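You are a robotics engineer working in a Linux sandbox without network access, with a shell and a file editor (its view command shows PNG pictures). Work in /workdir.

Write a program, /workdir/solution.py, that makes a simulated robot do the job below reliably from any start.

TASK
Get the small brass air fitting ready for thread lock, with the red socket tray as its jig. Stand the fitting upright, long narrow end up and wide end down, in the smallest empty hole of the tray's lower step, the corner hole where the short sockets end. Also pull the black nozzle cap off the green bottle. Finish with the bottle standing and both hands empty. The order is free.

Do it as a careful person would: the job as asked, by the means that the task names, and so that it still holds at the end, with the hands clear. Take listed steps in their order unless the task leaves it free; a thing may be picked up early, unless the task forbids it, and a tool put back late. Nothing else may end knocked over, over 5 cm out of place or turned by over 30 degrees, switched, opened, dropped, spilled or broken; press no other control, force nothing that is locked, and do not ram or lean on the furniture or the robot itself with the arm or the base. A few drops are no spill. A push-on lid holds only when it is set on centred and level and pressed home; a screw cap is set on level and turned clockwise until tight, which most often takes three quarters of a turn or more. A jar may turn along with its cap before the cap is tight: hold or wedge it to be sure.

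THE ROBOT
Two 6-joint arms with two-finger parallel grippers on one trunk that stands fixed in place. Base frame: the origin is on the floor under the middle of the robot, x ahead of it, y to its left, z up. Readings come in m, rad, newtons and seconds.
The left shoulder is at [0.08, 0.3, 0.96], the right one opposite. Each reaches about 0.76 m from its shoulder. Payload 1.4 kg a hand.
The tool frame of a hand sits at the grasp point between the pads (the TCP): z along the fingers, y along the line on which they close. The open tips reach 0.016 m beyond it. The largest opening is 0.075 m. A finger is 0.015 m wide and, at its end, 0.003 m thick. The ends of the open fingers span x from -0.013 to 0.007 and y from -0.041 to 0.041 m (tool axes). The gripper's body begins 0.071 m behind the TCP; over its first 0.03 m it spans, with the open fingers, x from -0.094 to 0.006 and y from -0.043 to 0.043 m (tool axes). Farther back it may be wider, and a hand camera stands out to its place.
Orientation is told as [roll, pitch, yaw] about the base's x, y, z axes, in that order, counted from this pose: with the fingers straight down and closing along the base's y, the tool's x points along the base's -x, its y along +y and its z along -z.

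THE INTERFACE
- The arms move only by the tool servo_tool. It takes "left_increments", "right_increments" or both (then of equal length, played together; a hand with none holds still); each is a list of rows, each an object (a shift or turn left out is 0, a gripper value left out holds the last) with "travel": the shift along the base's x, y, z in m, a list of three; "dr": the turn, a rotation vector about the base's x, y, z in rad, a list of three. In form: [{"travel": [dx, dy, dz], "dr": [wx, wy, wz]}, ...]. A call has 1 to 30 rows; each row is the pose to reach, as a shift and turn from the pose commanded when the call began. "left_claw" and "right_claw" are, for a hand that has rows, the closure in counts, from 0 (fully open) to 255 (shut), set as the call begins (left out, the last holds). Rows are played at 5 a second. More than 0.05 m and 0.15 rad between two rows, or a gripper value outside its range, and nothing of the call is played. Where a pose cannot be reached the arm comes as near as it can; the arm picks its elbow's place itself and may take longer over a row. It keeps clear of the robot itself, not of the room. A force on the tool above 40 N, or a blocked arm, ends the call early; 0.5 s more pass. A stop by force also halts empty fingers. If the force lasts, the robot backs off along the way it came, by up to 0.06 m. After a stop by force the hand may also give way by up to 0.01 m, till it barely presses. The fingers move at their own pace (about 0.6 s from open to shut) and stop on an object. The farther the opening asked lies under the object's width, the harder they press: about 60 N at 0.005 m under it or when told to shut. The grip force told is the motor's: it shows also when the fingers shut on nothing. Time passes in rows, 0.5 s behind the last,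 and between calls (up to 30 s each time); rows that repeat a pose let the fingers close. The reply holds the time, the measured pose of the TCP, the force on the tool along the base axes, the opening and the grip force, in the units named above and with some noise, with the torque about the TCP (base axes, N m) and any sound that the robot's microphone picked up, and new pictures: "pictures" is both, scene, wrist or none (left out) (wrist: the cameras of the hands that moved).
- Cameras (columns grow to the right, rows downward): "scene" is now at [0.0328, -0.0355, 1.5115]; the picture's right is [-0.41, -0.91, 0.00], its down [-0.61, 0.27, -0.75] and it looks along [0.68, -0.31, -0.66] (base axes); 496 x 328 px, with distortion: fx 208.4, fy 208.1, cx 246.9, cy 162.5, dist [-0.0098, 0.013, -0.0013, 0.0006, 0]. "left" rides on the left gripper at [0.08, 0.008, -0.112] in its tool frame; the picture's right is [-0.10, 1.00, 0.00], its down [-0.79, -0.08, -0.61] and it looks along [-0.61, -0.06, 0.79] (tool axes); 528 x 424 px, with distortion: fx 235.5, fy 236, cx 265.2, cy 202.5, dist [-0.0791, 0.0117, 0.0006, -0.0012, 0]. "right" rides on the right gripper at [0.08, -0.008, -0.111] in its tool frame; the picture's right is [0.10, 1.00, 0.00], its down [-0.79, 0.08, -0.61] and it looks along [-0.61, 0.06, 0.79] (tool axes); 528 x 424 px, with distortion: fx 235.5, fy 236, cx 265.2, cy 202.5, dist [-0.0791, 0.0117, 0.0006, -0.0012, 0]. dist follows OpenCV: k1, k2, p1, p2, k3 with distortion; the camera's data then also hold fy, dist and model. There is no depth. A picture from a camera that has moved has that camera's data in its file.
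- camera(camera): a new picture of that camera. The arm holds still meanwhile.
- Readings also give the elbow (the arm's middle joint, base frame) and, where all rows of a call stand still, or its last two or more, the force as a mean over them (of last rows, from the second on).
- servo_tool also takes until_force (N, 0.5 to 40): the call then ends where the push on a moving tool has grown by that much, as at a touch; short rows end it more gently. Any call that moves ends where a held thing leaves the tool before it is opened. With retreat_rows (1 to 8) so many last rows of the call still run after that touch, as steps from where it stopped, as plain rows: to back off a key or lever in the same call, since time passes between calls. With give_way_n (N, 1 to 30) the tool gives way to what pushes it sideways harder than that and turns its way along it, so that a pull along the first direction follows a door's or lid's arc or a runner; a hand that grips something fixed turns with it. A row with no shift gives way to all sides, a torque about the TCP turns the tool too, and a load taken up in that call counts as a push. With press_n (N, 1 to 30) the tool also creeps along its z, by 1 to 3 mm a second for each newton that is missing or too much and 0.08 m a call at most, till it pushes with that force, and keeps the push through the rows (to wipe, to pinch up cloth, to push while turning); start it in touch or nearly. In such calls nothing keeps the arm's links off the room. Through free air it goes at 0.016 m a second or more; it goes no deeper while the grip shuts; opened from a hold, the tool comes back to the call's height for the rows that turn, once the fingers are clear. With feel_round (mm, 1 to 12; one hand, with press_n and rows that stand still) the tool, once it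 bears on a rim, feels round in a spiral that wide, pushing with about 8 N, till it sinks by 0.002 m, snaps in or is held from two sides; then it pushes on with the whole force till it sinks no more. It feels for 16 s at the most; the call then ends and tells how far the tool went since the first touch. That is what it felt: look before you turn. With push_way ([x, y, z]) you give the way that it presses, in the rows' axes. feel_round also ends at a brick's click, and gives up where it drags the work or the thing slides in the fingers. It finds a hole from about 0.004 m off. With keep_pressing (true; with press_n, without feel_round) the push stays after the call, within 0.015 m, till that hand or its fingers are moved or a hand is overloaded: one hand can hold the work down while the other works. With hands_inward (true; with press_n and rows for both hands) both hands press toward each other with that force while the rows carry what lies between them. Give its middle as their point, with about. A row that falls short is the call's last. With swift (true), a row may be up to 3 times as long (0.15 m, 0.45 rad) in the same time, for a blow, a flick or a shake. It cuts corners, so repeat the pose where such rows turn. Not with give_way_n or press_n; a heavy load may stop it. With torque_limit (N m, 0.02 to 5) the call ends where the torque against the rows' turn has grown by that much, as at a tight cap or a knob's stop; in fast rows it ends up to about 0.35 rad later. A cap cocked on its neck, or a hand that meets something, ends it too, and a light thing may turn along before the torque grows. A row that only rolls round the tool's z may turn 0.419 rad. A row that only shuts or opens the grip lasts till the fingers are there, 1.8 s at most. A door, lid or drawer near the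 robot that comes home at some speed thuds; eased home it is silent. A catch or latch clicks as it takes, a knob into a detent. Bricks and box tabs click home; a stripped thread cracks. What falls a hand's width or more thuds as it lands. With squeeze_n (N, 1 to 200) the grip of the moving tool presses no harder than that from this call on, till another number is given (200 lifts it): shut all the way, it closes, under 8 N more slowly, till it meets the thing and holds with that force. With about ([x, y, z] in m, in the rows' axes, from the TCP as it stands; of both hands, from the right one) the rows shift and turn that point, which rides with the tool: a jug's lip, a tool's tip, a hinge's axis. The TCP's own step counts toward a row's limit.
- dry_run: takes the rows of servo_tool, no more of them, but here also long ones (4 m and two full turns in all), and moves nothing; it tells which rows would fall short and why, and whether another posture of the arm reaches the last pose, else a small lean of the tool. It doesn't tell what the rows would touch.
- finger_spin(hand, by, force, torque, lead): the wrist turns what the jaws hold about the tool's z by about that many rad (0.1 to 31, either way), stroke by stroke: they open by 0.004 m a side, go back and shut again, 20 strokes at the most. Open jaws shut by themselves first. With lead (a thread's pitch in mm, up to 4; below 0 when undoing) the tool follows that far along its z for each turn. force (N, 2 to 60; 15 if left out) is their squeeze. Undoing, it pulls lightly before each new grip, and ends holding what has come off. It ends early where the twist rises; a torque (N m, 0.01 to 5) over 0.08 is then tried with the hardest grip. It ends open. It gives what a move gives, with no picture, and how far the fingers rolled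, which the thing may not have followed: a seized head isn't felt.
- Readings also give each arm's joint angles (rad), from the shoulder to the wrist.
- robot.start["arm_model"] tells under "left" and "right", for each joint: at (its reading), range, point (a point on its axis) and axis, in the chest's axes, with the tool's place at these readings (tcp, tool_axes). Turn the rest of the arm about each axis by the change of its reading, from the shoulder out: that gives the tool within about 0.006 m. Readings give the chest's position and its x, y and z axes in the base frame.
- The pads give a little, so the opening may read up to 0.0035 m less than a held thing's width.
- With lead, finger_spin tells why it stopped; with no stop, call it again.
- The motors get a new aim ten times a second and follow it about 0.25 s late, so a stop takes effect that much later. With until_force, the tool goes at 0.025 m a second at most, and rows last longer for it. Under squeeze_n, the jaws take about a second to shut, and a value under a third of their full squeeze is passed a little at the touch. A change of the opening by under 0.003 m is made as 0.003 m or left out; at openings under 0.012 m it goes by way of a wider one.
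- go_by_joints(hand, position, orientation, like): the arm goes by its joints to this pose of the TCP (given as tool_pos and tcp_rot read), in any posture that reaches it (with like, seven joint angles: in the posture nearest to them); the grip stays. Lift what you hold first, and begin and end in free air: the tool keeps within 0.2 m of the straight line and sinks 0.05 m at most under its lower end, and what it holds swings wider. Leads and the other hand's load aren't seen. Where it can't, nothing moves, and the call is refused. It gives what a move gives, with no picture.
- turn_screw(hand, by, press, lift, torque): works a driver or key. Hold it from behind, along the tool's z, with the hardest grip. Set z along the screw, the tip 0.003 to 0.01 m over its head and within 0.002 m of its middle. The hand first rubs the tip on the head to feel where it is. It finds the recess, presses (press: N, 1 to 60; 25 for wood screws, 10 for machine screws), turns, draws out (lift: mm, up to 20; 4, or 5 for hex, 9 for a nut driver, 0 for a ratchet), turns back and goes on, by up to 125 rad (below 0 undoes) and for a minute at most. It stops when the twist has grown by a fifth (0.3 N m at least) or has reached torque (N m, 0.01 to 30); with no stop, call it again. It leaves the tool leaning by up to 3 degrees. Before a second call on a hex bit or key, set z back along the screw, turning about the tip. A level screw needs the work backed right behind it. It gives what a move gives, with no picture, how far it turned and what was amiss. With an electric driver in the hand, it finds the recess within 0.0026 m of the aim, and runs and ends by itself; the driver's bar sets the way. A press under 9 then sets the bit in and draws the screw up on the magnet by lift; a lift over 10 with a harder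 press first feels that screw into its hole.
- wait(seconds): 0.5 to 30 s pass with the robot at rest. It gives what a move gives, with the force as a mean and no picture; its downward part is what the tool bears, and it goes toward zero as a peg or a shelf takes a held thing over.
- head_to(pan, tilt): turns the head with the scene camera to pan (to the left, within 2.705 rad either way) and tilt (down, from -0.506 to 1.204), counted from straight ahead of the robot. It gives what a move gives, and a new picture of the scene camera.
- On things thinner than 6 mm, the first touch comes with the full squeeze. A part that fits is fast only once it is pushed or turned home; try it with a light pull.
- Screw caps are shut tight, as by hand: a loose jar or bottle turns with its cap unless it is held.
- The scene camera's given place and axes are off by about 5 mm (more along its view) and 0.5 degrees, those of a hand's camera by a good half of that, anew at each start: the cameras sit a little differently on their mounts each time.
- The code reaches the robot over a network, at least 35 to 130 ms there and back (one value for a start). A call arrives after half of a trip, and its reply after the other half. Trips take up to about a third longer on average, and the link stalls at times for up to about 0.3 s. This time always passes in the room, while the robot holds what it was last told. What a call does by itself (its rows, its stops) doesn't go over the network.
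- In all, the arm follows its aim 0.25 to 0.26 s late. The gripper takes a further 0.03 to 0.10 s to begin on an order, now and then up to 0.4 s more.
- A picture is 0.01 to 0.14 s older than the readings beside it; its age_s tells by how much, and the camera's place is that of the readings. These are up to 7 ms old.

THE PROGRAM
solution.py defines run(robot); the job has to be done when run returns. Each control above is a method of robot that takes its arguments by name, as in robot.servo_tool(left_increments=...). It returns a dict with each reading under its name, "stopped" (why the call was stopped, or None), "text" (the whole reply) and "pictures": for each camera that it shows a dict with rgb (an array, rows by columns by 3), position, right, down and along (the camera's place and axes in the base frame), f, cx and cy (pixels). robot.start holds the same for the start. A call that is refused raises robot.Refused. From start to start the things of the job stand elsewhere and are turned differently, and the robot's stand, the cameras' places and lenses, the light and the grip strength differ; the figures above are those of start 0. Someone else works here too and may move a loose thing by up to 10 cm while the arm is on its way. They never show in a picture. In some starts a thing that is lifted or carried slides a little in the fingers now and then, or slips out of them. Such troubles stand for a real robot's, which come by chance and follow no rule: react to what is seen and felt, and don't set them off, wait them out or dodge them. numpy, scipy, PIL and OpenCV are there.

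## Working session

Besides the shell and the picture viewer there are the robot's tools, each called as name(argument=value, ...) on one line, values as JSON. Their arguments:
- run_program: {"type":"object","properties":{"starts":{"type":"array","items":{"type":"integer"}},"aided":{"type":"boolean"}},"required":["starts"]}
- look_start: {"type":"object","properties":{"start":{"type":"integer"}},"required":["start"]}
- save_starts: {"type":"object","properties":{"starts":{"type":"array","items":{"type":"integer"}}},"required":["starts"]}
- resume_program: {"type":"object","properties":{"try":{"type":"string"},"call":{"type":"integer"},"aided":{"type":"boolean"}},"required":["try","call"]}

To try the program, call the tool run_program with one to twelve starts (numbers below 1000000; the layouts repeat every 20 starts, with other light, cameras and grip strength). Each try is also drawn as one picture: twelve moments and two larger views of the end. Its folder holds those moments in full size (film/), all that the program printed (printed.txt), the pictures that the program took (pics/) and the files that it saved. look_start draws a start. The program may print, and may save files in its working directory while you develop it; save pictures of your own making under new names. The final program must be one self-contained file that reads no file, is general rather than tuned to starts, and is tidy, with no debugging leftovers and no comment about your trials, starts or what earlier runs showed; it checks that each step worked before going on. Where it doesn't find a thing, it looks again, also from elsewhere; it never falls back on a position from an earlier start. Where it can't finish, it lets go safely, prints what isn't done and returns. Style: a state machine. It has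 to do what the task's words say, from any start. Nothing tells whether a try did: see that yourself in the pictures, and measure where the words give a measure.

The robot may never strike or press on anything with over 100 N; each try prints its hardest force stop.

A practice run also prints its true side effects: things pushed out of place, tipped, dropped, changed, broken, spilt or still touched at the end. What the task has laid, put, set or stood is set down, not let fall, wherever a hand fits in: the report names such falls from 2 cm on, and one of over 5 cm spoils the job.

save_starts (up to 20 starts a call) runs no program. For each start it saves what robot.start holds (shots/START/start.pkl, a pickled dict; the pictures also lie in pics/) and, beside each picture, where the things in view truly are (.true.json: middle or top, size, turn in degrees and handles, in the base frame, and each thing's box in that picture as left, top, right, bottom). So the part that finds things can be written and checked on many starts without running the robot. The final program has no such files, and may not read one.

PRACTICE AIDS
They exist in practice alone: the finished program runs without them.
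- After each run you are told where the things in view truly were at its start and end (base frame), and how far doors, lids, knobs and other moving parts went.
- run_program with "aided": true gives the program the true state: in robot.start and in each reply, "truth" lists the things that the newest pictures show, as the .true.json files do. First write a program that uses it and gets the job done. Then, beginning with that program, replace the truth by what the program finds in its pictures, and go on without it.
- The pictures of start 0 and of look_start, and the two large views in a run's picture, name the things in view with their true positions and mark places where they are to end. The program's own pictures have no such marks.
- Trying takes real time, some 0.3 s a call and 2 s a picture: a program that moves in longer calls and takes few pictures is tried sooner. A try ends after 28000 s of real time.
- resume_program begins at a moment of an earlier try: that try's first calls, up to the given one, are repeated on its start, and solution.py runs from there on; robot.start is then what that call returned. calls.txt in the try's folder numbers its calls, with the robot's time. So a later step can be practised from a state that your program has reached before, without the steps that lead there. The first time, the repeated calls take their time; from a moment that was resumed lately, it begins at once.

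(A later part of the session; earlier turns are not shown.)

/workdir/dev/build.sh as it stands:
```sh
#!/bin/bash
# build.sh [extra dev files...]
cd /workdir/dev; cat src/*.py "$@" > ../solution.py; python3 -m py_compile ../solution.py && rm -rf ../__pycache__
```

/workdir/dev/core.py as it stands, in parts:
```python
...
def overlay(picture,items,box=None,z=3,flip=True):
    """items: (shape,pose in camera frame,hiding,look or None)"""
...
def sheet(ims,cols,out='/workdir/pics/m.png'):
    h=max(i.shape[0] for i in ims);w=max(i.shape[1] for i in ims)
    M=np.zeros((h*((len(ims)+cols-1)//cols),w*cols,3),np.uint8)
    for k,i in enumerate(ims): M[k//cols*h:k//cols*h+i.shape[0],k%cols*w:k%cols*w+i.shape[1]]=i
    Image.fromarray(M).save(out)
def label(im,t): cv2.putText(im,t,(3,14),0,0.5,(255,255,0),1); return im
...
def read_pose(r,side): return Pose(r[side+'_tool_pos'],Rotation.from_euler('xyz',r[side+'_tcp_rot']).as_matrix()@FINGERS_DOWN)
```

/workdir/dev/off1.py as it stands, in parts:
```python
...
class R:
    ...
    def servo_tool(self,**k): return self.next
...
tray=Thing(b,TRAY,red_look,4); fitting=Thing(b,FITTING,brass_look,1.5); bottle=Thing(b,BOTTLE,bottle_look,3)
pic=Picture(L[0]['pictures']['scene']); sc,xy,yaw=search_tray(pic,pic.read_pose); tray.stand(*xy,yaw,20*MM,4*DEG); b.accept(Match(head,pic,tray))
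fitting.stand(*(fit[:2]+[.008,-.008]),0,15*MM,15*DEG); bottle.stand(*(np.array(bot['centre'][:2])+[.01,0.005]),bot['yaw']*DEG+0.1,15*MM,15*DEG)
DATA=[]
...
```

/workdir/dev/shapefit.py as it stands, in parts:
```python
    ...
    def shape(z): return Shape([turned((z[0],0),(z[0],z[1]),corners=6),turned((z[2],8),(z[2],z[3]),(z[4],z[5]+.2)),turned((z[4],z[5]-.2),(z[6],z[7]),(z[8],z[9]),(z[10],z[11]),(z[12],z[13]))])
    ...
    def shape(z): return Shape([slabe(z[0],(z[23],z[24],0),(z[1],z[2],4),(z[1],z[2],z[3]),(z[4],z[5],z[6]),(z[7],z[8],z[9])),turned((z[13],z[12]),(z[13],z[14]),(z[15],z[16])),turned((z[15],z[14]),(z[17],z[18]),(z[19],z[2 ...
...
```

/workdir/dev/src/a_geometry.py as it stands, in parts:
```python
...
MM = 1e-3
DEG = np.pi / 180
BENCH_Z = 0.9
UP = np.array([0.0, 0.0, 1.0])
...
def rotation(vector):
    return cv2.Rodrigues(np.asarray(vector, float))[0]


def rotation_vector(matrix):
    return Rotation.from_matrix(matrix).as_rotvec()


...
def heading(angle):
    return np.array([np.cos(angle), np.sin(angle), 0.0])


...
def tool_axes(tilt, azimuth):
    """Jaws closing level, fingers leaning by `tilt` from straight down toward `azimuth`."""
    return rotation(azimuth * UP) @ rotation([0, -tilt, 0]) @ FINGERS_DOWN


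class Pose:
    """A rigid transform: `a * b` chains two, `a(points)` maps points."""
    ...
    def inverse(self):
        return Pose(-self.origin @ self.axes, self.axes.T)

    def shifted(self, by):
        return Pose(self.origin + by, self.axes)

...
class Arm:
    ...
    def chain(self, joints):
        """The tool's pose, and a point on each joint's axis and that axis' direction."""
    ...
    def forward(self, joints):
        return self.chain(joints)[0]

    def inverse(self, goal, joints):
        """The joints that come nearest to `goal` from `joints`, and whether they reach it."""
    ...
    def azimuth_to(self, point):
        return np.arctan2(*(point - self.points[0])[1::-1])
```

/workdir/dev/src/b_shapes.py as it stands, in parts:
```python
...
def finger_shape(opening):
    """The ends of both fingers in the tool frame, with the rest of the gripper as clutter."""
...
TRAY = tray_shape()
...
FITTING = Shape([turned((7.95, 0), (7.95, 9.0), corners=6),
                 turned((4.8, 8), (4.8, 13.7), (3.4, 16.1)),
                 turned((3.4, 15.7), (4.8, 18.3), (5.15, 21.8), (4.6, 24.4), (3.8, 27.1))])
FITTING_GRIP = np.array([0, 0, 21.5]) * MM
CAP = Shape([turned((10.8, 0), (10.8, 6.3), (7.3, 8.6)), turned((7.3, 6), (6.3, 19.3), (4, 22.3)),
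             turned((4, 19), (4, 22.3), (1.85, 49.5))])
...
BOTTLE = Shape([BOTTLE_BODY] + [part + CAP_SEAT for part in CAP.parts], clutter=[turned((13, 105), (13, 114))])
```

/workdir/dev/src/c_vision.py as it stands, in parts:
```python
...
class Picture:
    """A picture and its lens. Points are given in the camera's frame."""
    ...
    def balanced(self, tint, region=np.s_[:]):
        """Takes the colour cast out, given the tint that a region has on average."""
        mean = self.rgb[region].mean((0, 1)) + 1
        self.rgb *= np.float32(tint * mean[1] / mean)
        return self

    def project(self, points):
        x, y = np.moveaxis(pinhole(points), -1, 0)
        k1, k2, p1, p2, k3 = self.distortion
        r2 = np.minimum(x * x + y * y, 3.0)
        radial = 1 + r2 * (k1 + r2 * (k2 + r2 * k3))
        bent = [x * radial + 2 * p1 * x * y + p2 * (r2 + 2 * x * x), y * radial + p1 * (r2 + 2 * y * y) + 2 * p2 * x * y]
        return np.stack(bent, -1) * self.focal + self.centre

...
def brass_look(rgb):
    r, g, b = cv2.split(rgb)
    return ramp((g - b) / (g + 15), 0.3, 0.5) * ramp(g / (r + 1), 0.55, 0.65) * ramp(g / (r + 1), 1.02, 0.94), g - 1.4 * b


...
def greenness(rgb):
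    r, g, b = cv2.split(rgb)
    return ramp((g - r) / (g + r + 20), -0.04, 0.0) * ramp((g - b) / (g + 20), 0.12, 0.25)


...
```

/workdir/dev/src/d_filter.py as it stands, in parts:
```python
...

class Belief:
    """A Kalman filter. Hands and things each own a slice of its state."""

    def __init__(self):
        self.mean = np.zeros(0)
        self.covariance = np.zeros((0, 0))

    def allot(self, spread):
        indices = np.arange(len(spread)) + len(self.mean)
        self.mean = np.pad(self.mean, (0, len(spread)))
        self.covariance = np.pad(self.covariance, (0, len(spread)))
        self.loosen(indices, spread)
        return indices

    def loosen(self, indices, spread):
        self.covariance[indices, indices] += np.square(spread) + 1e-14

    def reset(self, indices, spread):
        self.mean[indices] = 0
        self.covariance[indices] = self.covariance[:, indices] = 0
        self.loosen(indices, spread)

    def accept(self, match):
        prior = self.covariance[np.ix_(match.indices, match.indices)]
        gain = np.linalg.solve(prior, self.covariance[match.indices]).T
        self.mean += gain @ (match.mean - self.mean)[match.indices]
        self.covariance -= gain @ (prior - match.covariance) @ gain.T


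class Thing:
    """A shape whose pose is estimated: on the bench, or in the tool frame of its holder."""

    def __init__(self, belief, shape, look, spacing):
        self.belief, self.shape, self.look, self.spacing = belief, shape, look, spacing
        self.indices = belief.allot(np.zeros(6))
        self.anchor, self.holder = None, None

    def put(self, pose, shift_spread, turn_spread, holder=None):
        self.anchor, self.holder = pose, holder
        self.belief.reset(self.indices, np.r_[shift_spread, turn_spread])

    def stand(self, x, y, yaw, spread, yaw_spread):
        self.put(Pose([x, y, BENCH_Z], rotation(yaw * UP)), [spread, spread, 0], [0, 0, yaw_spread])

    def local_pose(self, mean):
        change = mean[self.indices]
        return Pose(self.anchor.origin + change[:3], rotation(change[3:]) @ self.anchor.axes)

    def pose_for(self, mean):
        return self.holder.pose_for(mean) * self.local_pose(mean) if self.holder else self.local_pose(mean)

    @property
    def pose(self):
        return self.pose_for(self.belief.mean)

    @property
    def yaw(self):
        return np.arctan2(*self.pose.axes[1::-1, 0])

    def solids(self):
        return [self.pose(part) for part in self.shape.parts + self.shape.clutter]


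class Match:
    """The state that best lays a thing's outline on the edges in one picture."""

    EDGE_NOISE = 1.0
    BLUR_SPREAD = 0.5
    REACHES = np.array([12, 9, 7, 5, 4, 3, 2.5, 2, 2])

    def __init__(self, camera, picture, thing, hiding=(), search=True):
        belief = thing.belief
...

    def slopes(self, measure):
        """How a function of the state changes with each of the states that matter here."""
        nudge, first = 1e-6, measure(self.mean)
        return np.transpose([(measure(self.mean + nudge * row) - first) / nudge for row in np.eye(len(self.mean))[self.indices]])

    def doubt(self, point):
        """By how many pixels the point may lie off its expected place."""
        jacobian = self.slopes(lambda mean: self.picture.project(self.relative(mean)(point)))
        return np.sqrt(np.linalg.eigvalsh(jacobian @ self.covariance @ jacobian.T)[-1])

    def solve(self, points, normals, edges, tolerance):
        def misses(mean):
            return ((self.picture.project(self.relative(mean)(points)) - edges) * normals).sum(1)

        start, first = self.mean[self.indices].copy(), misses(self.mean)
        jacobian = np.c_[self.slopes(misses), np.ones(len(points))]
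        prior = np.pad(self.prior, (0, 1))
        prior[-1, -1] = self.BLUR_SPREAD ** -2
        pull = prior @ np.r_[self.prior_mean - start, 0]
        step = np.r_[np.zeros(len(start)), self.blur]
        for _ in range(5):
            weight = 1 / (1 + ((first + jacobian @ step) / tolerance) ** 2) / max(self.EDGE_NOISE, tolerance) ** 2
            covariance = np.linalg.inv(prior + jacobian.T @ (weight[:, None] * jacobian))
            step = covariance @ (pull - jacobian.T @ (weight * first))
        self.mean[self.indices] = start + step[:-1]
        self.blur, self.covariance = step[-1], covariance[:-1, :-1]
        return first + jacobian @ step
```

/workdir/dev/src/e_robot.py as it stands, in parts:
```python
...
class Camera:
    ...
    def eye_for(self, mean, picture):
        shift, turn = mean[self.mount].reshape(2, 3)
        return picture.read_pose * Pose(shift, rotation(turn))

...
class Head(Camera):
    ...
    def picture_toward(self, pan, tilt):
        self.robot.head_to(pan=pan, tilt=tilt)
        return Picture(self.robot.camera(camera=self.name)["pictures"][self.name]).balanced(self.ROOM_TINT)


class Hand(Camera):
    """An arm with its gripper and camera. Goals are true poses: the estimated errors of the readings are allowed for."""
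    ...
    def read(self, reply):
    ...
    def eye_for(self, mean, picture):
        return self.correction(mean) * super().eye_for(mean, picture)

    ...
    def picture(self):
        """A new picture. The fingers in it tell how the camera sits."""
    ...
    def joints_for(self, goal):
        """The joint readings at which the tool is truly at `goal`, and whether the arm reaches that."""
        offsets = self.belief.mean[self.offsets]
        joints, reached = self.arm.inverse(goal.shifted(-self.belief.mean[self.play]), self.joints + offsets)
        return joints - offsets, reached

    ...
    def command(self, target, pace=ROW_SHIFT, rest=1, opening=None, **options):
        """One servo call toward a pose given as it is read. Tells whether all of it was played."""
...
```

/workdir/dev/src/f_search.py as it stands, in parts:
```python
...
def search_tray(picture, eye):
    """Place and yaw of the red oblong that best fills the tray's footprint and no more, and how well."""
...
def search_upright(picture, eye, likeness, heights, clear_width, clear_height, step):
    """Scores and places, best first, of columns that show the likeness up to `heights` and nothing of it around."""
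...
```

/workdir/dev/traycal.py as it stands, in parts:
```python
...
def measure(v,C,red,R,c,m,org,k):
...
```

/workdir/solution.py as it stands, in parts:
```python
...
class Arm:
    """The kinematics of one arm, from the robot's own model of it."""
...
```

```bash
cd /workdir/dev; python3 - <<'E'
s=open('src/d_filter.py').read()
old=s[s.index('class Thing:'):s.index('class Match:')]
new='''class Thing:
    """A shape whose pose is estimated: in the room, or in the tool frame of the hand that holds it."""

    def __init__(self, belief, shape, look, spacing, grip=np.zeros(3)):
        self.belief, self.shape, self.look, self.spacing, self.grip = belief, shape, look, spacing, grip
        self.indices = belief.allot(np.zeros(6))
        self.anchor, self.holder = None, None

    def put(self, pose, shift_spread, turn_spread, holder=None):
        self.anchor, self.holder = pose, holder
        self.belief.reset(self.indices, np.r_[shift_spread, turn_spread])

    def stand(self, place, yaw, spread, yaw_spread):
        self.put(Pose(np.r_[place[:2], BENCH_Z], rotation(yaw * UP)), [spread, spread, 0], [0, 0, yaw_spread])

    def loosen(self, shift_spread, turn_spread):
        self.belief.loosen(self.indices, np.r_[np.ones(3) * shift_spread, np.ones(3) * turn_spread])

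    def pass_to(self, holder):
        """From now on the thing moves with this hand, or with none."""
        def local(mean):
            return holder.pose_for(mean).inverse() * self.pose_for(mean) if holder else self.pose_for(mean)

        def state(mean):
            return np.r_[local(mean)(self.grip), rotation_vector(local(mean).axes @ anchor.axes.T)]

        belief = self.belief
        anchor, jacobian = local(belief.mean), np.eye(len(belief.mean))
        jacobian[self.indices] = slopes(state, belief.mean, np.arange(len(belief.mean)))
        belief.covariance = jacobian @ belief.covariance @ jacobian.T
        belief.mean[self.indices] = 0
        self.anchor, self.holder = anchor, holder
        self.loosen(0.3 * MM, 1 * DEG)

    def local_pose(self, mean):
        shift, turn = mean[self.indices].reshape(2, 3)
        axes = rotation(turn) @ self.anchor.axes
        return Pose(self.anchor(self.grip) + shift - axes @ self.grip, axes)

    def pose_for(self, mean):
        return self.holder.pose_for(mean) * self.local_pose(mean) if self.holder else self.local_pose(mean)

    @property
    def pose(self):
        return self.pose_for(self.belief.mean)

    @property
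    def in_hand(self):
        return self.local_pose(self.belief.mean)

    @property
    def yaw(self):
        return np.arctan2(*self.pose.axes[1::-1, 0])

    def solids(self):
        return [self.pose(part) for part in self.shape.parts + self.shape.clutter] if self.anchor else []


'''
s=s.replace(old,new)
old=s[s.index('    def slopes(self, measure):'):s.index('    def doubt(')]
s=s.replace(old,'')
s=s.replace('self.slopes(lambda mean: self.picture.project(self.relative(mean)(point)))','slopes(lambda mean: self.picture.project(self.relative(mean)(point)), self.mean, self.indices)')
s=s.replace('self.slopes(misses)','slopes(misses, self.mean, self.indices)')
s=s.replace('class Belief:','''def slopes(measure, mean, indices):
    """How a function of the state changes with some of the state's entries."""
    nudge, first = 1e-6, measure(mean)
    return np.transpose([(measure(mean + nudge * row) - first) / nudge for row in np.eye(len(mean))[indices]])


class Belief:''')
open('src/d_filter.py','w').write(s)
s=open('src/e_robot.py').read().rstrip()+'''

    def nudge(self, goal):
        """A small correction that spares the shoulder, which sticks most, and eases off what friction has held back."""
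        tool, points, directions = self.arm.chain(self.joints)
        willing = np.array([1, 0.1, 1, 1, 1, 1])
        jacobian = np.r_[np.cross(directions, tool.origin - points).T, 0.03 * directions.T] * willing
        miss = np.r_[goal.origin - self.pose.origin, 0.03 * rotation_vector(goal.axes @ self.pose.axes.T)]
        change = willing * np.linalg.solve(jacobian.T @ jacobian + 1e-4 * np.eye(6), jacobian.T @ miss)
        lead = self.arm.inverse(self.commanded, self.joints)[0] - self.joints
        return self.command(self.arm.forward(self.joints + 0.6 * lead + 1.2 * change), rest=0)

    def settle(self, goal, sideways, upward, point=np.zeros(3), tries=8):
        """Brings a point of the tool frame within these distances of where `goal` has it."""
        for _ in range(tries):
            miss = goal(point) - self.pose(point)
            if np.hypot(*miss[:2]) < sideways and abs(miss[2]) < upward:
                return True
            if np.linalg.norm(miss) > 12 * MM:
                self.go(goal)
            else:
                self.nudge(Pose(self.pose.origin + miss, goal.axes))
        return False

    def set_jaws(self, opening, rest=4, **options):
        self.command(self.commanded, rest=rest, opening=opening, **options)


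'''
open('src/e_robot.py','w').write(s)
E
sed -i 's/\.stand(\*xy,/.stand(xy,/; s/fitting.stand(\*(/fitting.stand((/; s/bottle.stand(\*(/bottle.stand((/' off1.py det1.py
cat > devlog.py <<'E'


# ======================= development only
import pickle
np.set_printoptions(precision=3, suppress=True, linewidth=200)
LOG, SHOTS, TRUTH = [], [], {}
class Logged:
    Refused = Exception
    def __init__(s, robot):
        s.robot = robot; s.start = robot.start; s.Refused = robot.Refused; s.note('start', {}, robot.start)
    def note(s, name, kw, r):
        for t in r.get('truth', []): TRUTH[t['name']] = t
        LOG.append((name, kw, r))
        if r.get('stopped') or any('reach' in k for k in r): print('   !!', len(LOG)-1, r.get('stopped'), [k for k in r if 'reach' in k])
        for k in r:
            if 'sound' in k or 'heard' in k: print('   !!', len(LOG)-1, k, r[k])
    def __getattr__(s, name):
        def call(**kw):
            r = getattr(s.robot, name)(**kw); s.note(name, kw, r); return r
        return call
def tr(name, key='centre'):
    return np.array(TRUTH[name][key], float) if name in TRUTH else np.full(3, np.nan)
def mm(v): return np.round(np.asarray(v) * 1e3, 1)
def hole_true(): return tr('red tray front row 1/4 hole', 'top') - [0, 0, 0.004]
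def dump(): pickle.dump((LOG, SHOTS), open('log.pkl', 'wb'))
E
cat > ex7.py <<'E'
PINCH = np.array([-1, 0, 10.5]) * MM
def placing(point, target, axes): return Pose(target - axes @ point, axes)
def run(robot):
    robot=Logged(robot)
    try: go(robot)
    finally: dump()
def go(robot):
    b=Belief(); head=Head(robot,b); L=Hand(robot,b,'left'); R=Hand(robot,b,'right')
    tray=Thing(b,TRAY,red_look,4); fit=Thing(b,FITTING,brass_look,1.5,FITTING_GRIP); bottle=Thing(b,BOTTLE,bottle_look,3)
    def look(h,tag):
        pic=h.picture(); out=f'{len(LOG)-1} {tag}'
        for nm,th,hid in (('tray',tray,bottle.solids()+fit.solids()),('fit',fit,[])):
            if th.holder: th.loosen(0.15*MM,0.5*DEG)
            m=Match(h,pic,th,h.solids()+hid)
            if m.count>15 and m.support>0.45: b.accept(m)
            out+=f' | {nm} n{m.count} s{m.support:.2f} u{m.surprise:.1f} b{m.blur:.2f}'
        e=h.eye_for(b.mean,pic).inverse()
        SHOTS.append(dict(call=len(LOG)-1,side=h.name,tag=tag,opening=h.opening,**{k:((e*v.pose).origin,(e*v.pose).axes) for k,v in dict(tray=tray,fit=fit,hand=h).items()}))
        est=fit.pose([0,0,0.0135])-tray.pose.origin; tru=tr('brass air fitting')-hole_true()
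        print(out,'est',mm(est),'err',mm(est-tru),'tilt',round(np.arccos(fit.pose.axes[2,2])/DEG,1),TRUTH.get('brass air fitting',{}).get('tilt'),'inhand',mm(h.pose.inverse()(fit.pose(FITTING_GRIP))),'F',h.force)
    for h,sg in ((R,-1),(L,1)):
        if h.pose.origin[2]<1.0: h.go(Pose(np.r_[h.pose.origin[:2],0.995],tool_axes(15*DEG,0)))
        h.go(Pose([0.31,0.51*sg,1.07],tool_axes(35*DEG,sg*35*DEG)))
    pic=head.picture_toward(-0.15,0.85); eye=pic.read_pose
    sc,xy,yaw=search_tray(pic,eye); tray.stand(xy,yaw,20*MM,4*DEG); b.accept(Match(head,pic,tray)); eye=head.eye_for(b.mean,pic)
    c=search_upright(pic,eye,brass_look(pic.rgb)[0],np.array([3,8,13,18,23])*MM,16*MM,45*MM,2.5*MM); print(c[:3]); fit.stand(c[0][1],0,12*MM,20*DEG)
    c=search_upright(pic,eye,greenness(pic.rgb),np.array([10,30,50,70,90])*MM,45*MM,190*MM,5*MM); print(c[:3]); bottle.stand(c[0][1],0,20*MM,20*DEG)
    az=R.arm.azimuth_to(fit.pose.origin)
    R.go(placing(PINCH,fit.pose.origin+0.13*UP-0.06*heading(az),tool_axes(30*DEG,az)),rest=2); look(R,'high')
    paz=tray.yaw+20*DEG
    for tilt in np.arange(35,54)*DEG:
        q,ok=R.joints_for(placing(PINCH,tray.pose([0,0,0.05]),tool_axes(tilt,paz)))
        if ok and q[2]>0.75: break
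    print('tilt',tilt/DEG,'off',b.mean[R.offsets]/DEG)
    ax=tool_axes(tilt,az)
    R.go(placing(PINCH,fit.pose(FITTING_GRIP)+0.06*UP+0.0*heading(az),tool_axes(tilt-10*DEG,az)),rest=2); look(R,'mid')
    R.go(placing(PINCH,fit.pose(FITTING_GRIP)+0.025*UP,ax),rest=2,opening=30*MM); look(R,'low')
    R.go(placing(PINCH,fit.pose(FITTING_GRIP)+0.006*UP,ax),pace=6*MM)
    for i in range(3):
        ok=R.settle(placing(PINCH,fit.pose(FITTING_GRIP),ax),0.8*MM,1*MM,PINCH); look(R,f'at {ok}')
        if np.linalg.norm(R.pose(PINCH)-fit.pose(FITTING_GRIP))<1.3*MM: break
    R.set_jaws(0); print('opening',R.opening)
    fit.pass_to(R); fit.loosen(np.array([0.2,1,0.2])*MM,1*DEG); look(R,'gripped')
    R.shift(0.028*UP,pace=10*MM); look(R,'lifted')
    def over(z,back=0):
        a=fit.in_hand.axes[:,2]
        return placing(fit.in_hand.origin,tray.pose.origin+z*UP-back*heading(paz),tool_axes(np.arctan2(-a[0],-a[2]),paz))
    R.go(over(0.032,0.035),pace=15*MM); look(R,'near')
    R.go(over(0.030),pace=8*MM); look(R,'over')
    for i in range(3):
        ok=R.settle(over(0.020),0.5*MM,1.5*MM,fit.in_hand.origin); look(R,f'hover {ok}')
        if np.linalg.norm((fit.pose.origin-tray.pose.origin)[:2])<0.6*MM: break
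    for i in range(14):
        z=fit.pose.origin[2]-BENCH_Z
        if z<6*MM: break
        g=over(z-2.5*MM); R.nudge(Pose(R.pose.origin+g(fit.in_hand.origin)-fit.pose.origin,g.axes))
        print('    step',mm(fit.pose.origin-tray.pose.origin),'lead',mm(R.commanded.origin-R.read_pose.origin),R.force)
        if i%2: look(R,'down')
    look(R,'in')
    R.set_jaws(16*MM); fit.pass_to(None); fit.loosen(2*MM,3*DEG); look(R,'open')
    R.shift(0.03*UP-0.01*heading(paz),pace=8*MM); look(R,'up')
E
./build.sh devlog.py ex7.py
```

```text
(no output)
```

run_program(starts=[10], aided=true)

```text
start 10: the program ran to its end; ended at 58 s after 50 calls; force stops 0; side effects: none; picture: runs/008_start10/film.png
truly, at the start (base frame, m): brass air fitting middle [0.509, -0.212, 0.913], turned 173.0 degrees; red tray front row 1/4 hole top [0.587, -0.176, 0.904], turned -105.0 degrees; thread lock bottle middle [0.519, 0.108, 0.975], turned -169.0 degrees; nozzle cap middle [0.519, 0.108, 1.039], turned -169.0 degrees; tester hex middle [0.453, -0.788, 0.95], turned to 0.0 degrees (shut 0.0, open 60.0); red peak pointer middle [0.498, -0.767, 0.946], turned to 0.0 degrees (shut 0.0, open 62.0); grease brush middle [0.441, 0.672, 0.903], turned -82.0 degrees
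truly, at the end (base frame, m): brass air fitting middle [0.586, -0.176, 0.917], turned 166.0 degrees; red tray front row 1/4 hole top [0.587, -0.176, 0.904], turned -105.0 degrees; thread lock bottle middle [0.519, 0.108, 0.975], turned -169.0 degrees; short socket middle [0.593, -0.156, 0.917], turned -111.0 degrees; short socket middle [0.599, -0.136, 0.917], turned -131.0 degrees; short socket middle [0.604, -0.116, 0.917], turned -107.0 degrees; short socket middle [0.61, -0.095, 0.917], turned -139.0 degrees; short socket middle [0.618, -0.074, 0.918], turned -35.0 degrees; large drive adapter middle [0.693, -0.224, 0.922], turned -62.0 degrees; short socket middle [0.701, -0.205, 0.917], turned -152.0 degrees; small drive adapter middle [0.687, -0.245, 0.917], turned -64.0 degrees; short socket middle [0.706, -0.185, 0.917], turned 16.0 degrees; short socket middle [0.625, -0.05, 0.918], turned -109.0 degrees; short socket middle [0.712, -0.163, 0.917], turned 66.0 degrees; short socket middle [0.717, -0.143, 0.917], turned -142.0 degrees; short socket middle [0.723, -0.122, 0.917], turned 36.0 degrees
truly, parts that move: tester hex turns from 0 (shut) to 60 (open) degrees: 0 at the start, 0 to 0 on the way, 0 at the end; red peak pointer turns from 0 (shut) to 62 (open) degrees: 0 at the start, 0 to 0 on the way, 0 at the end; cordless ratchet trigger slides from 0 (shut) to 4 (open) mm: -0 at the start, -0 to -0 on the way, -0 at the end
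7  0. ] tilt 1.3 1 inhand [-1.3  0.2 10. ] F [ 0.1 -0.3 -2.4]
23 near | tray n172 s0.86 u0.5 b0.38 | fit n36 s0.71 u0.5 b0.00 est [-34.9  -3.3  48. ] err [ 0.1  0.7 -1. ] tilt 0.6 0 inhand [-1.1  0.2  9.9] F [-1.6 -0.7 -0.6]
25 over | tray n239 s0.87 u3.3 b0.26 | fit n22 s0.44 u0.8 b0.15 est [-2.1  5.1 45.8] err [ 0.9  0.1 -1.2] tilt 0.3 0 inhand [-1.1  0.2  9.8] F [-5.9 -1.5 -1.6]
29 hover True | tray n212 s0.88 u0.4 b0.30 | fit n21 s0.42 u0.7 b-0.06 est [-0.4 -0.2 34.8] err [ 1.6  0.8 -1.2] tilt 0.4 0 inhand [-1.1  0.2  9.7] F [-3.3 -0.9  0.2]
    step [ 0.2  0.4 21.6] lead [ 0.8 -1.  -5.9] [ 0.6 -0.3  0.7]
    step [ 0.1  0.4 21.5] lead [ 0.2 -1.  -6.6] [0.  0.5 1.2]
32 down | tray n214 s0.87 u2.4 b0.28 | fit n22 s0.42 u1.5 b0.02 est [ 0.2 -0.3 35. ] err [ 1.2  0.7 -1. ] tilt 0.5 0 inhand [-1.1  0.2  9.7] F [0.7 0.3 1.2]
    step [-0.3 -0.1 19.4] lead [ 0.2 -0.4 -4.8] [1.4 0.8 2. ]
    step [-0.5  0.2 18. ] lead [ 0.5 -0.4 -4.5] [2.7 0.7 1.3]
35 down | tray n205 s0.88 u2.2 b0.35 | fit n21 s0.40 u1.3 b0.13 est [-0.4 -0.4 31.2] err [ 0.6  0.6 -0.8] tilt 0.3 0 inhand [-1.1  0.2  9.7] F [2.2 1.5 1.2]
    step [ 0.5 -0.4 17.3] lead [ 0.   0.1 -5.2] [2.  0.9 1.6]
    step [-0.7 -0.7 14.6] lead [ 0.3  0.7 -3.2] [-0.9 -0.6  0.2]
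38 down | tray n180 s0.83 u1.6 b0.33 | fit n8 s0.16 u0.2 b0.01 est [-1.1 -0.6 27.7] err [ 0.9  0.4 -1.3] tilt 0.2 0 inhand [-1.1  0.2  9.7] F [1.5 0.3 0.9]
    step [-1.1 -0.5 13.7] lead [ 1.5  0.5 -4.2] [-0.6 -0.2  0.6]
    step [0.1 0.1 8.4] lead [ 1.1  0.8 -0.4] [3.3 1.5 1.6]
41 down | tray n145 s0.83 u3.2 b0.37 | fit n2 s0.04 u0.1 b0.06 est [-0.5  0.9 21.7] err [ 0.5  0.9 -1.3] tilt 0.8 1 inhand [-1.1  0.2  9.7] F [2.8 0.  1.6]
    step [-0.5  0.9  7.8] lead [ 1.1 -0.9 -3.1] [ 0.1  0.  -0.9]
    step [-0.6  0.2  6.1] lead [ 1.3 -1.  -3.2] [2.6 1.2 1.9]
44 down | tray n144 s0.84 u1.6 b0.45 | fit n5 s0.10 u0.5 b-0.18 est [-0.5  0.3 19.8] err [ 0.5  0.3 -1.2] tilt 0.5 0 inhand [-1.   0.2  9.7] F [3.7 1.  1.6]
    step [-0.4  0.   6. ] lead [ 1.1 -0.9 -4.6] [1.7 1.  1.8]
46 in | tray n143 s0.84 u1.3 b0.45 | fit n3 s0.06 u0.4 b-0.15 est [-0.5  0.3 19.7] err [ 0.5  0.3 -1.3] tilt 0.5 0 inhand [-1.   0.2  9.7] F [0.6 0.7 0.4]
48 open | tray n128 s0.80 u1.4 b0.46 | fit n6 s0.07 u0.7 b-0.04 est [ 0.4 -0.5 17.2] err [ 1.4 -0.5  0.2] tilt 0.7 0 inhand [-0.9  0.5  9.7] F [ 0.2 -0.8  0.2]
50 up | tray n186 s0.86 u3.4 b0.41 | fit n18 s0.23 u1.0 b-0.09 est [ 0.4 -0.5 17.2] err [ 1.4 -0.5  0.2] tilt 0.7 0 inhand [-0.4  2.3 29.4] F [ 0.2 -1.1 -1.8]
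```

```bash
cd /workdir/dev; head -c 2500 ../runs/008_start10/printed.txt; cat > show.py <<'E'
from core import *
import sys
def load(run):
    LOG,SHOTS=pickle.load(open(f'/workdir/runs/{run}/log.pkl','rb')); return LOG,SHOTS
def pic_of(LOG,s):
    return Picture(LOG[s['call']][2]['pictures'][s['side']]).balanced(Hand.GRIPPER_TINT,Hand.GRIPPER_IN_PICTURE)
if __name__=='__main__':
    LOG,SHOTS=load(sys.argv[1]); z=float(sys.argv[2]); cols=int(sys.argv[3]); want=[int(a) for a in sys.argv[4:]]
    ims=[]
    for s in SHOTS:
        if want and s['call'] not in want: continue
        pic=pic_of(LOG,s); P={k:Pose(*v) for k,v in s.items() if isinstance(v,tuple)}
        fs=finger_shape(s['opening']); hid=[P['hand'](p) for p in fs.parts+fs.clutter]
        items=[(fs,P['hand'],[],dark_look)]
        for k,sh,lk in (('tray',TRAY,red_look),('fit',FITTING,brass_look),('bottle',BOTTLE,bottle_look),('cap',CAP,bottle_look)):
            if k in P: items.append((sh,P[k],hid,lk))
        c=pic.project(P['hand']([0,0,0.01])); w,h=1600/cols/z/2,1300/cols/z/2
        if z>2.5 and 'fit' in P and 'cap' not in P: c=pic.project(P['fit']([0,0,0.013]))
        ims.append(label(overlay(pic,items,(c[0]-w,c[1]-h,c[0]+w,c[1]+h),z),f"{s['call']} {s['tag']}"))
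    sheet(ims,cols)
E
python3 show.py 008_start10 4 4 17 19 21 23 25 29 35 38 41 46 48 50
```

```text
[(np.float32(0.6716825), array([ 0.503, -0.218]))]
[(np.float32(0.978147), array([0.49 , 0.095]))]
6 high | tray n140 s0.94 u2.4 b0.43 | fit n47 s1.00 u0.7 b-0.17 est [-79.9 -35.7  13.5] err [-1.9  0.3  0.5] tilt 0.0 0 inhand [-23.2   9.1 130.3] F [-3.9 -1.8 -2.8]
tilt 35.0 off [-0.412  0.634  0.478  3.592 -0.353  0.617]
8 mid | tray n189 s0.92 u1.6 b0.35 | fit n66 s1.00 u1.3 b-0.02 est [-78.4 -35.5  13.5] err [-0.4  0.5  0.5] tilt 0.0 0 inhand [26.9  2.5 69.4] F [-5.  -2.2 -1.7]
10 low | tray n107 s0.87 u1.3 b0.48 | fit n82 s1.00 u1.5 b0.06 est [-78.4 -35.3  13.5] err [-0.4  0.7  0.5] tilt 0.0 0 inhand [12.5  1.6 28.2] F [5.2 0.6 1.4]
17 at True | tray n84 s0.85 u0.9 b0.32 | fit n84 s0.97 u1.2 b-0.10 est [-78.4 -35.1  13.5] err [-0.4  0.9  0.5] tilt 0.0 0 inhand [-1.1 -0.1 10.1] F [ 2.7 -0.5  1.2]
opening 0.0085
19 gripped | tray n57 s0.85 u0.4 b0.21 | fit n48 s0.96 u0.4 b-0.14 est [-78.5 -35.   13.5] err [-0.5  1.  -0.5] tilt 0.3 0 inhand [-1.3  0.3 10. ] F [-0.4 -0.2 -0.5]
21 lifted | tray n57 s0.83 u0.8 b0.19 | fit n43 s0.88 u0.9 b-0.10 est [-80.8 -35.3  33. ] err [-0.8  0.7  0. ] tilt 1.3 1 inhand [-1.3  0.2 10. ] F [ 0.1 -0.3 -2.4]
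23 near | tray n172 s0.86 u0.5 b0.38 | fit n36 s0.71 u0.5 b0.00 est [-34.9  -3.3  48. ] err [ 0.1  0.7 -1. ] tilt 0.6 0 inhand [-1.1  0.2  9.9] F [-1.6 -0.7 -0.6]
25 over | tray n239 s0.87 u3.3 b0.26 | fit n22 s0.44 u0.8 b0.15 est [-2.1  5.1 45.8] err [ 0.9  0.1 -1.2] tilt 0.3 0 inhand [-1.1  0.2  9.8] F [-5.9 -1.5 -1.6]
29 hover True | tray n212 s0.88 u0.4 b0.30 | fit n21 s0.42 u0.7 b-0.06 est [-0.4 -0.2 34.8] err [ 1.6  0.8 -1.2] tilt 0.4 0 inhand [-1.1  0.2  9.7] F [-3.3 -0.9  0.2]
    step [ 0.2  0.4 21.6] lead [ 0.8 -1.  -5.9] [ 0.6 -0.3  0.7]
    step [ 0.1  0.4 21.5] lead [ 0.2 -1.  -6.6] [0.  0.5 1.2]
32 down | tray n214 s0.87 u2.4 b0.28 | fit n22 s0.42 u1.5 b0.02 est [ 0.2 -0.3 35. ] err [ 1.2  0.7 -1. ] tilt 0.5 0 inhand [-1.1  0.2  9.7] F [0.7 0.3 1.2]
    step [-0.3 -0.1 19.4] lead [ 0.2 -0.4 -4.8] [1.4 0.8 2. ]
    step [-0.5  0.2 18. ] lead [ 0.5 -0.4 -4.5] [2.7 0.7 1.3]
35 down | tray n205 s0.88 u2.2 b0.35 | fit n21 s0.40 u1.3 b0.13 est [-0.4 -0.4 31.2] err [ 0.6  0.6 -0.8] tilt 0.3 0 inhand [-1.1  0.2  9.7] F [2.2 1.5 1.2]
    step [ 0.5 -0.4 17.3] lead [ 0.   0.1 -5.2] [2.  0.9 1.6]
    step [-0.7 -0.7 14.6] lead [ 0.3  0.7 -3.2] [-0.9 -0.6  0.2]
38 down | tray n180 s0.83 u1.6 b0.33 | fit n8 s0.16 u0.2 b0.01 est [-1.1 -0.6 27.7] err [ 0.9  0.4 -1.3] tilt 0.2 0 inhand [-1.1  0.2  9.7] F [1.5 0.3 0.9]
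    st
```

View /workdir/pics/m.png

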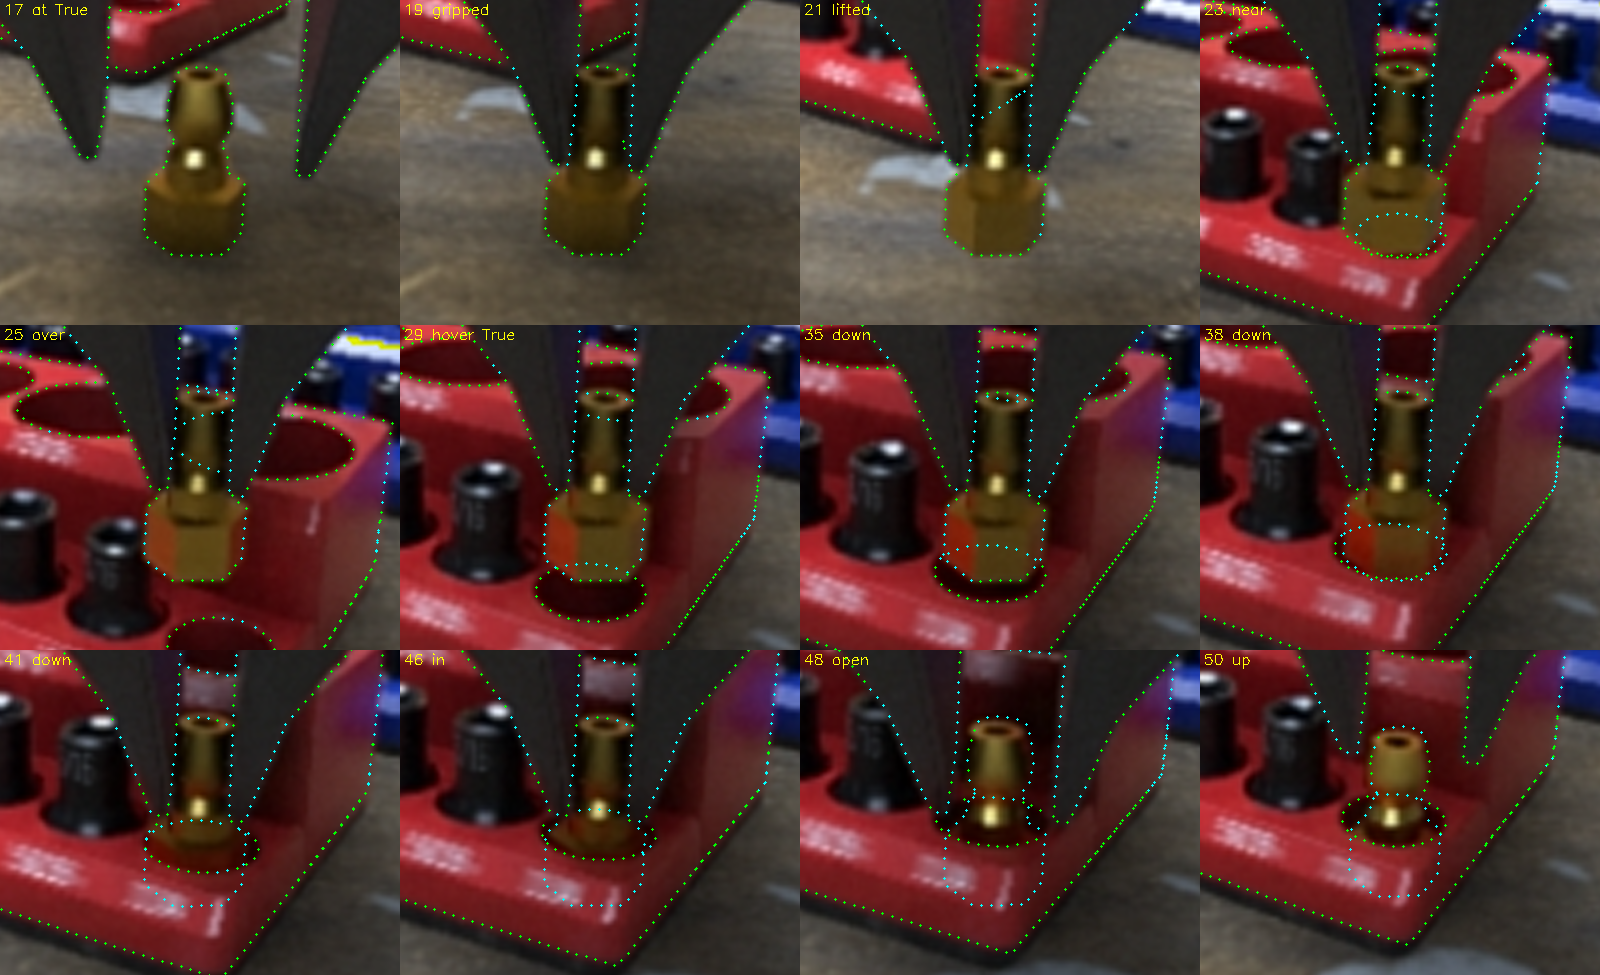

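```bash
cd /workdir/dev
cat > reach.py <<'E'
from core import *
import json
st=pickle.load(open('../shots/0/start.pkl','rb')); A={k:Arm(st,k) for k in ('left','right')}
for s in range(20):
    T={}
    for f in glob.glob(f'../shots/{s}/pics/*.true.json'):
        for t in json.load(open(f))['things']: T[t['name']]=t
    b=np.array(T['thread lock bottle']['centre']); out=f"{s} {b[:2]} yaw {T['thread lock bottle']['yaw']%180:.0f}"
    for k,arm in A.items():
        a0=arm.azimuth_to(b); out+=f' | {k[0]} rad {a0/DEG:.0f}'
        for nm,tilt,z,pt in (('H72',72,0.972,[-3,0,0]),('P48',48,1.035,[-1,0,9])):
            ok=[]
            for d in range(-70,71,5):
                R=tool_axes(tilt*DEG,a0+d*DEG); p=np.r_[b[:2],z]-R@pt*MM
                q,r=arm.inverse(Pose(p,R),arm.rest)
                if r and q[2]>0.6: ok.append(round(a0/DEG+d))
            out+=f' {nm} {(min(ok),max(ok)) if ok else None}'
    print(out)
E
python3 reach.py
```

```text
0 [0.52  0.086] yaw 80 | l rad -25 H72 (-95, 45) P48 (-80, 30) | r rad 40 H72 (-20, 100) P48 (30, 50)
1 [0.446 0.231] yaw 88 | l rad -10 H72 (-80, 60) P48 (-80, 60) | r rad 54 H72 (9, 99) P48 None
2 [0.516 0.02 ] yaw 1 | l rad -32 H72 (-102, 38) P48 (-77, 13) | r rad 35 H72 (-30, 100) P48 (-5, 75)
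3 [0.452 0.001] yaw 87 | l rad -37 H72 (-107, 33) P48 (-97, 23) | r rad 38 H72 (-32, 108) P48 (-22, 98)
4 [0.37  0.197] yaw 8 | l rad -18 H72 (-88, 52) P48 (-88, 52) | r rad 58 H72 (-2, 118) P48 (33, 83)
5 [0.46  0.087] yaw 161 | l rad -28 H72 (-98, 42) P48 (-93, 37) | r rad 44 H72 (-21, 109) P48 (4, 84)
6 [ 0.569 -0.071] yaw 103 | l rad -36 H72 (-91, 19) P48 None | r rad 24 H72 (-41, 89) P48 (-16, 64)
7 [0.524 0.161] yaw 91 | l rad -17 H72 (-87, 53) P48 (-77, 43) | r rad 45 H72 (0, 90) P48 None
8 [0.498 0.179] yaw 89 | l rad -15 H72 (-85, 55) P48 (-80, 50) | r rad 48 H72 (-2, 98) P48 None
9 [0.491 0.02 ] yaw 10 | l rad -33 H72 (-103, 37) P48 (-88, 22) | r rad 37 H72 (-33, 107) P48 (-8, 82)
10 [0.519 0.108] yaw 11 | l rad -23 H72 (-93, 47) P48 (-83, 37) | r rad 42 H72 (-13, 97) P48 None
11 [0.497 0.274] yaw 178 | l rad -3 H72 (-73, 67) P48 (-68, 62) | r rad 53 H72 (43, 63) P48 None
12 [0.514 0.14 ] yaw 99 | l rad -19 H72 (-89, 51) P48 (-79, 41) | r rad 44 H72 (-11, 99) P48 None
13 [0.547 0.112] yaw 2 | l rad -21 H72 (-91, 49) P48 (-71, 29) | r rad 40 H72 (-10, 90) P48 None
14 [0.539 0.058] yaw 2 | l rad -27 H72 (-97, 43) P48 (-72, 18) | r rad 37 H72 (-23, 97) P48 (27, 52)
15 [ 0.43  -0.038] yaw 14 | l rad -42 H72 (-112, 28) P48 (-102, 18) | r rad 35 H72 (-35, 105) P48 (-30, 100)
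16 [0.423 0.143] yaw 115 | l rad -23 H72 (-93, 47) P48 (-93, 47) | r rad 51 H72 (-14, 116) P48 (21, 81)
17 [0.481 0.048] yaw 8 | l rad -31 H72 (-101, 39) P48 (-91, 29) | r rad 40 H72 (-25, 105) P48 (-5, 85)
18 [0.51  0.229] yaw 86 | l rad -9 H72 (-79, 61) P48 (-74, 56) | r rad 50 H72 (20, 80) P48 None
19 [0.553 0.221] yaw 53 | l rad -9 H72 (-79, 61) P48 (-69, 51) | r rad 47 H72 (32, 62) P48 None
```

```bash
cd /workdir/dev; python3 - <<'E'
from core import *
L=pickle.load(open('../runs/006_start3/log.pkl','rb'))
ims=[np.ascontiguousarray(r['pictures']['left']['rgb'][::-1,::-1]) for r in (L[-5],L[-3],L[-1])]+[cv2.resize(L[-4]['pictures']['scene']['rgb'][100:328,60:360],None,fx=1.76,fy=1.76,interpolation=cv2.INTER_CUBIC)]
sheet(ims,2)
E
```

```text
(no output)
```

View /workdir/pics/m.png

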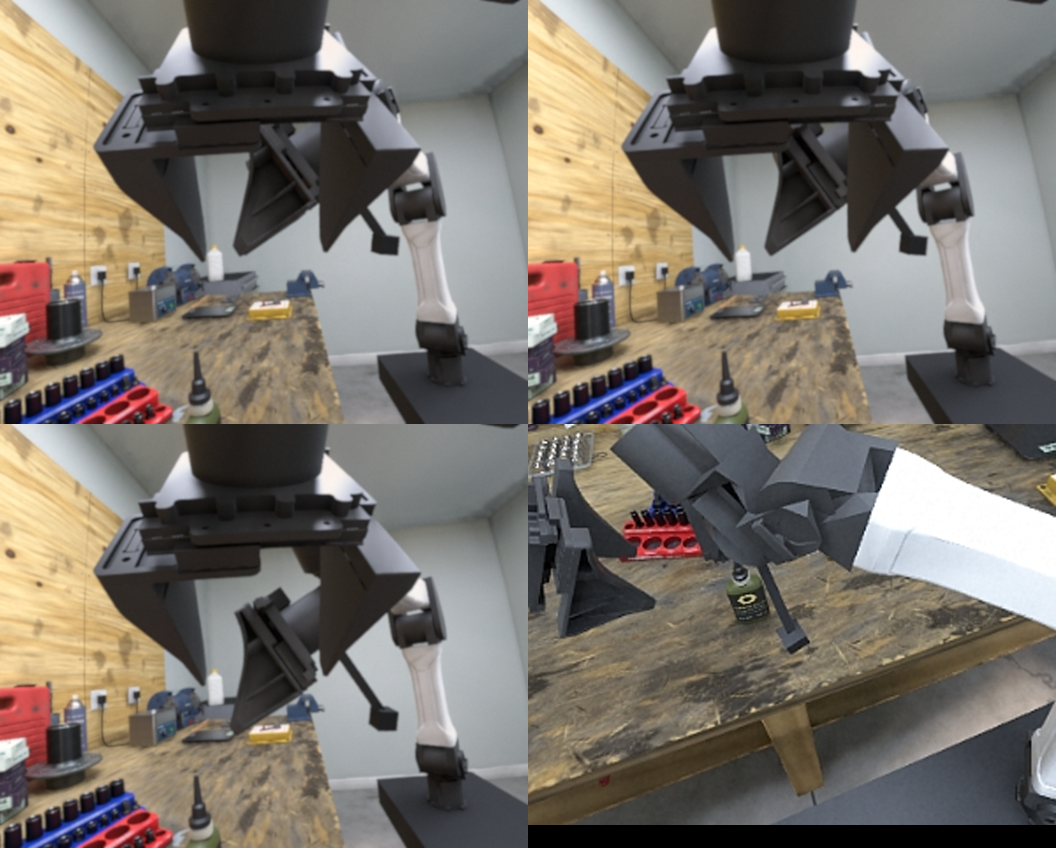

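```bash
cd /workdir/dev; cat > ex8.py <<'E'
def placing(point, target, axes): return Pose(target - axes @ point, axes)
def run(robot):
    robot=Logged(robot)
    try: go(robot)
    finally: dump()
def go(robot):
    b=Belief(); head=Head(robot,b); L=Hand(robot,b,'left'); R=Hand(robot,b,'right')
    tray=Thing(b,TRAY,red_look,4); bottle=Thing(b,BOTTLE,bottle_look,3)
    def look(h,tag,things=('tray','bot')):
        pic=h.picture(); out=f'{len(LOG)-1} {h.name} {tag}'
        o=R if h is L else L
        for nm,th,hid in (('tray',tray,bottle.solids()),('bot',bottle,[])):
            if nm not in things: continue
            m=Match(h,pic,th,h.solids()+o.solids()+hid)
            if m.count>15 and m.support>0.4: b.accept(m)
            out+=f' | {nm} n{m.count} s{m.support:.2f} u{m.surprise:.1f} b{m.blur:.2f}'
        e=h.eye_for(b.mean,pic).inverse()
        SHOTS.append(dict(call=len(LOG)-1,side=h.name,tag=tag,opening=h.opening,**{k:((e*v.pose).origin,(e*v.pose).axes) for k,v in dict(tray=tray,bottle=bottle,hand=h).items()}))
        est=bottle.pose([0,0,0.075])-tray.pose.origin; tru=tr('thread lock bottle')-hole_true()
        print(out,'err',mm(est-tru),'yaw',round(bottle.yaw/DEG),TRUTH['thread lock bottle']['yaw'],TRUTH['thread lock bottle']['tilt'],'F',h.force)
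        return pic
    for h,sg in ((R,-1),(L,1)):
        if h.pose.origin[2]<1.0: h.go(Pose(np.r_[h.pose.origin[:2],0.995],tool_axes(15*DEG,0)))
        h.go(Pose([0.31,0.51*sg,1.07],tool_axes(35*DEG,sg*35*DEG)))
    pic=head.picture_toward(-0.15,0.85); eye=pic.read_pose
    sc,xy,yaw=search_tray(pic,eye); tray.stand(xy,yaw,20*MM,4*DEG); b.accept(Match(head,pic,tray)); eye=head.eye_for(b.mean,pic)
    bottle.stand(tr('thread lock bottle')+tray.pose.origin-hole_true(),TRUTH['thread lock bottle']['yaw']*DEG,15*MM,10*DEG)
    H,P=R,L; ha,pa=55*DEG,-50*DEG
    for h,az in ((H,ha),(P,pa)):
        h.go(Pose(bottle.pose.origin+0.18*UP-0.14*heading(az),tool_axes(45*DEG,az)),rest=2); look(h,'far')
    hold=lambda back,up=0: Pose(bottle.pose.origin+(0.078+up)*UP-back*heading(ha),tool_axes(72*DEG,ha))
    H.go(hold(0.07,0.02),rest=2); look(H,'before')
    H.settle(hold(0.06),2*MM,2*MM); look(H,'before')
    H.go(hold(0.0),pace=12*MM); H.settle(hold(0),1*MM,2*MM); look(H,'at'); H.settle(hold(0),1*MM,2*MM)
    H.set_jaws(0,rest=8,squeeze_n=30); print('holder opening',H.opening,LOG[-1][2]['right_gripper_force']); bottle.loosen(np.array([3,3,0])*MM,np.array([1,1,10])*DEG); look(H,'held')
    NIP=np.array([-1,0,10])*MM
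    nip=lambda back,up=0: placing(NIP,bottle.pose([0,0,0.1335])+up*UP-back*heading(pa),tool_axes(47*DEG,pa))
    P.go(nip(0.05,0.03),rest=2,opening=40*MM); look(P,'before')
    P.go(nip(0.0,0.008),pace=10*MM); P.settle(nip(0),1*MM,1*MM,NIP); look(P,'at'); P.settle(nip(0),1*MM,1*MM,NIP); look(P,'at')
    P.set_jaws(0); print('puller opening',P.opening,LOG[-1][2]['left_gripper_force']); look(P,'nipped')
    p0,h0=P.pose.origin,H.pose.origin
    for i in range(16):
        r=robot.servo_tool(left_increments=[{'travel':[0,0,0.005]}]*3,right_increments=[{'travel':[0,0,-0.003 if i<8 else 0]}]*3,pictures='scene')
        P.commanded=P.commanded.shifted([0,0,0.005]); H.commanded=H.commanded.shifted([0,0,-0.003 if i<8 else 0]); P.read(r); H.read(r)
        print(i,'P',mm(P.pose.origin-p0),P.force,P.opening,'H',mm(H.pose.origin-h0),H.force,H.opening,'cap',tr('nozzle cap'),TRUTH['nozzle cap']['tilt'],'bottle',tr('thread lock bottle'),TRUTH['thread lock bottle']['tilt'],r['text'].count('sound'))
        if P.pose.origin[2]-p0[2]>0.055: break
    look(P,'pulled',('tray',)); look(H,'pulled',())
    print(LOG[-3][2]['text'])
E
./build.sh devlog.py ex8.py
```

```text
(no output)
```

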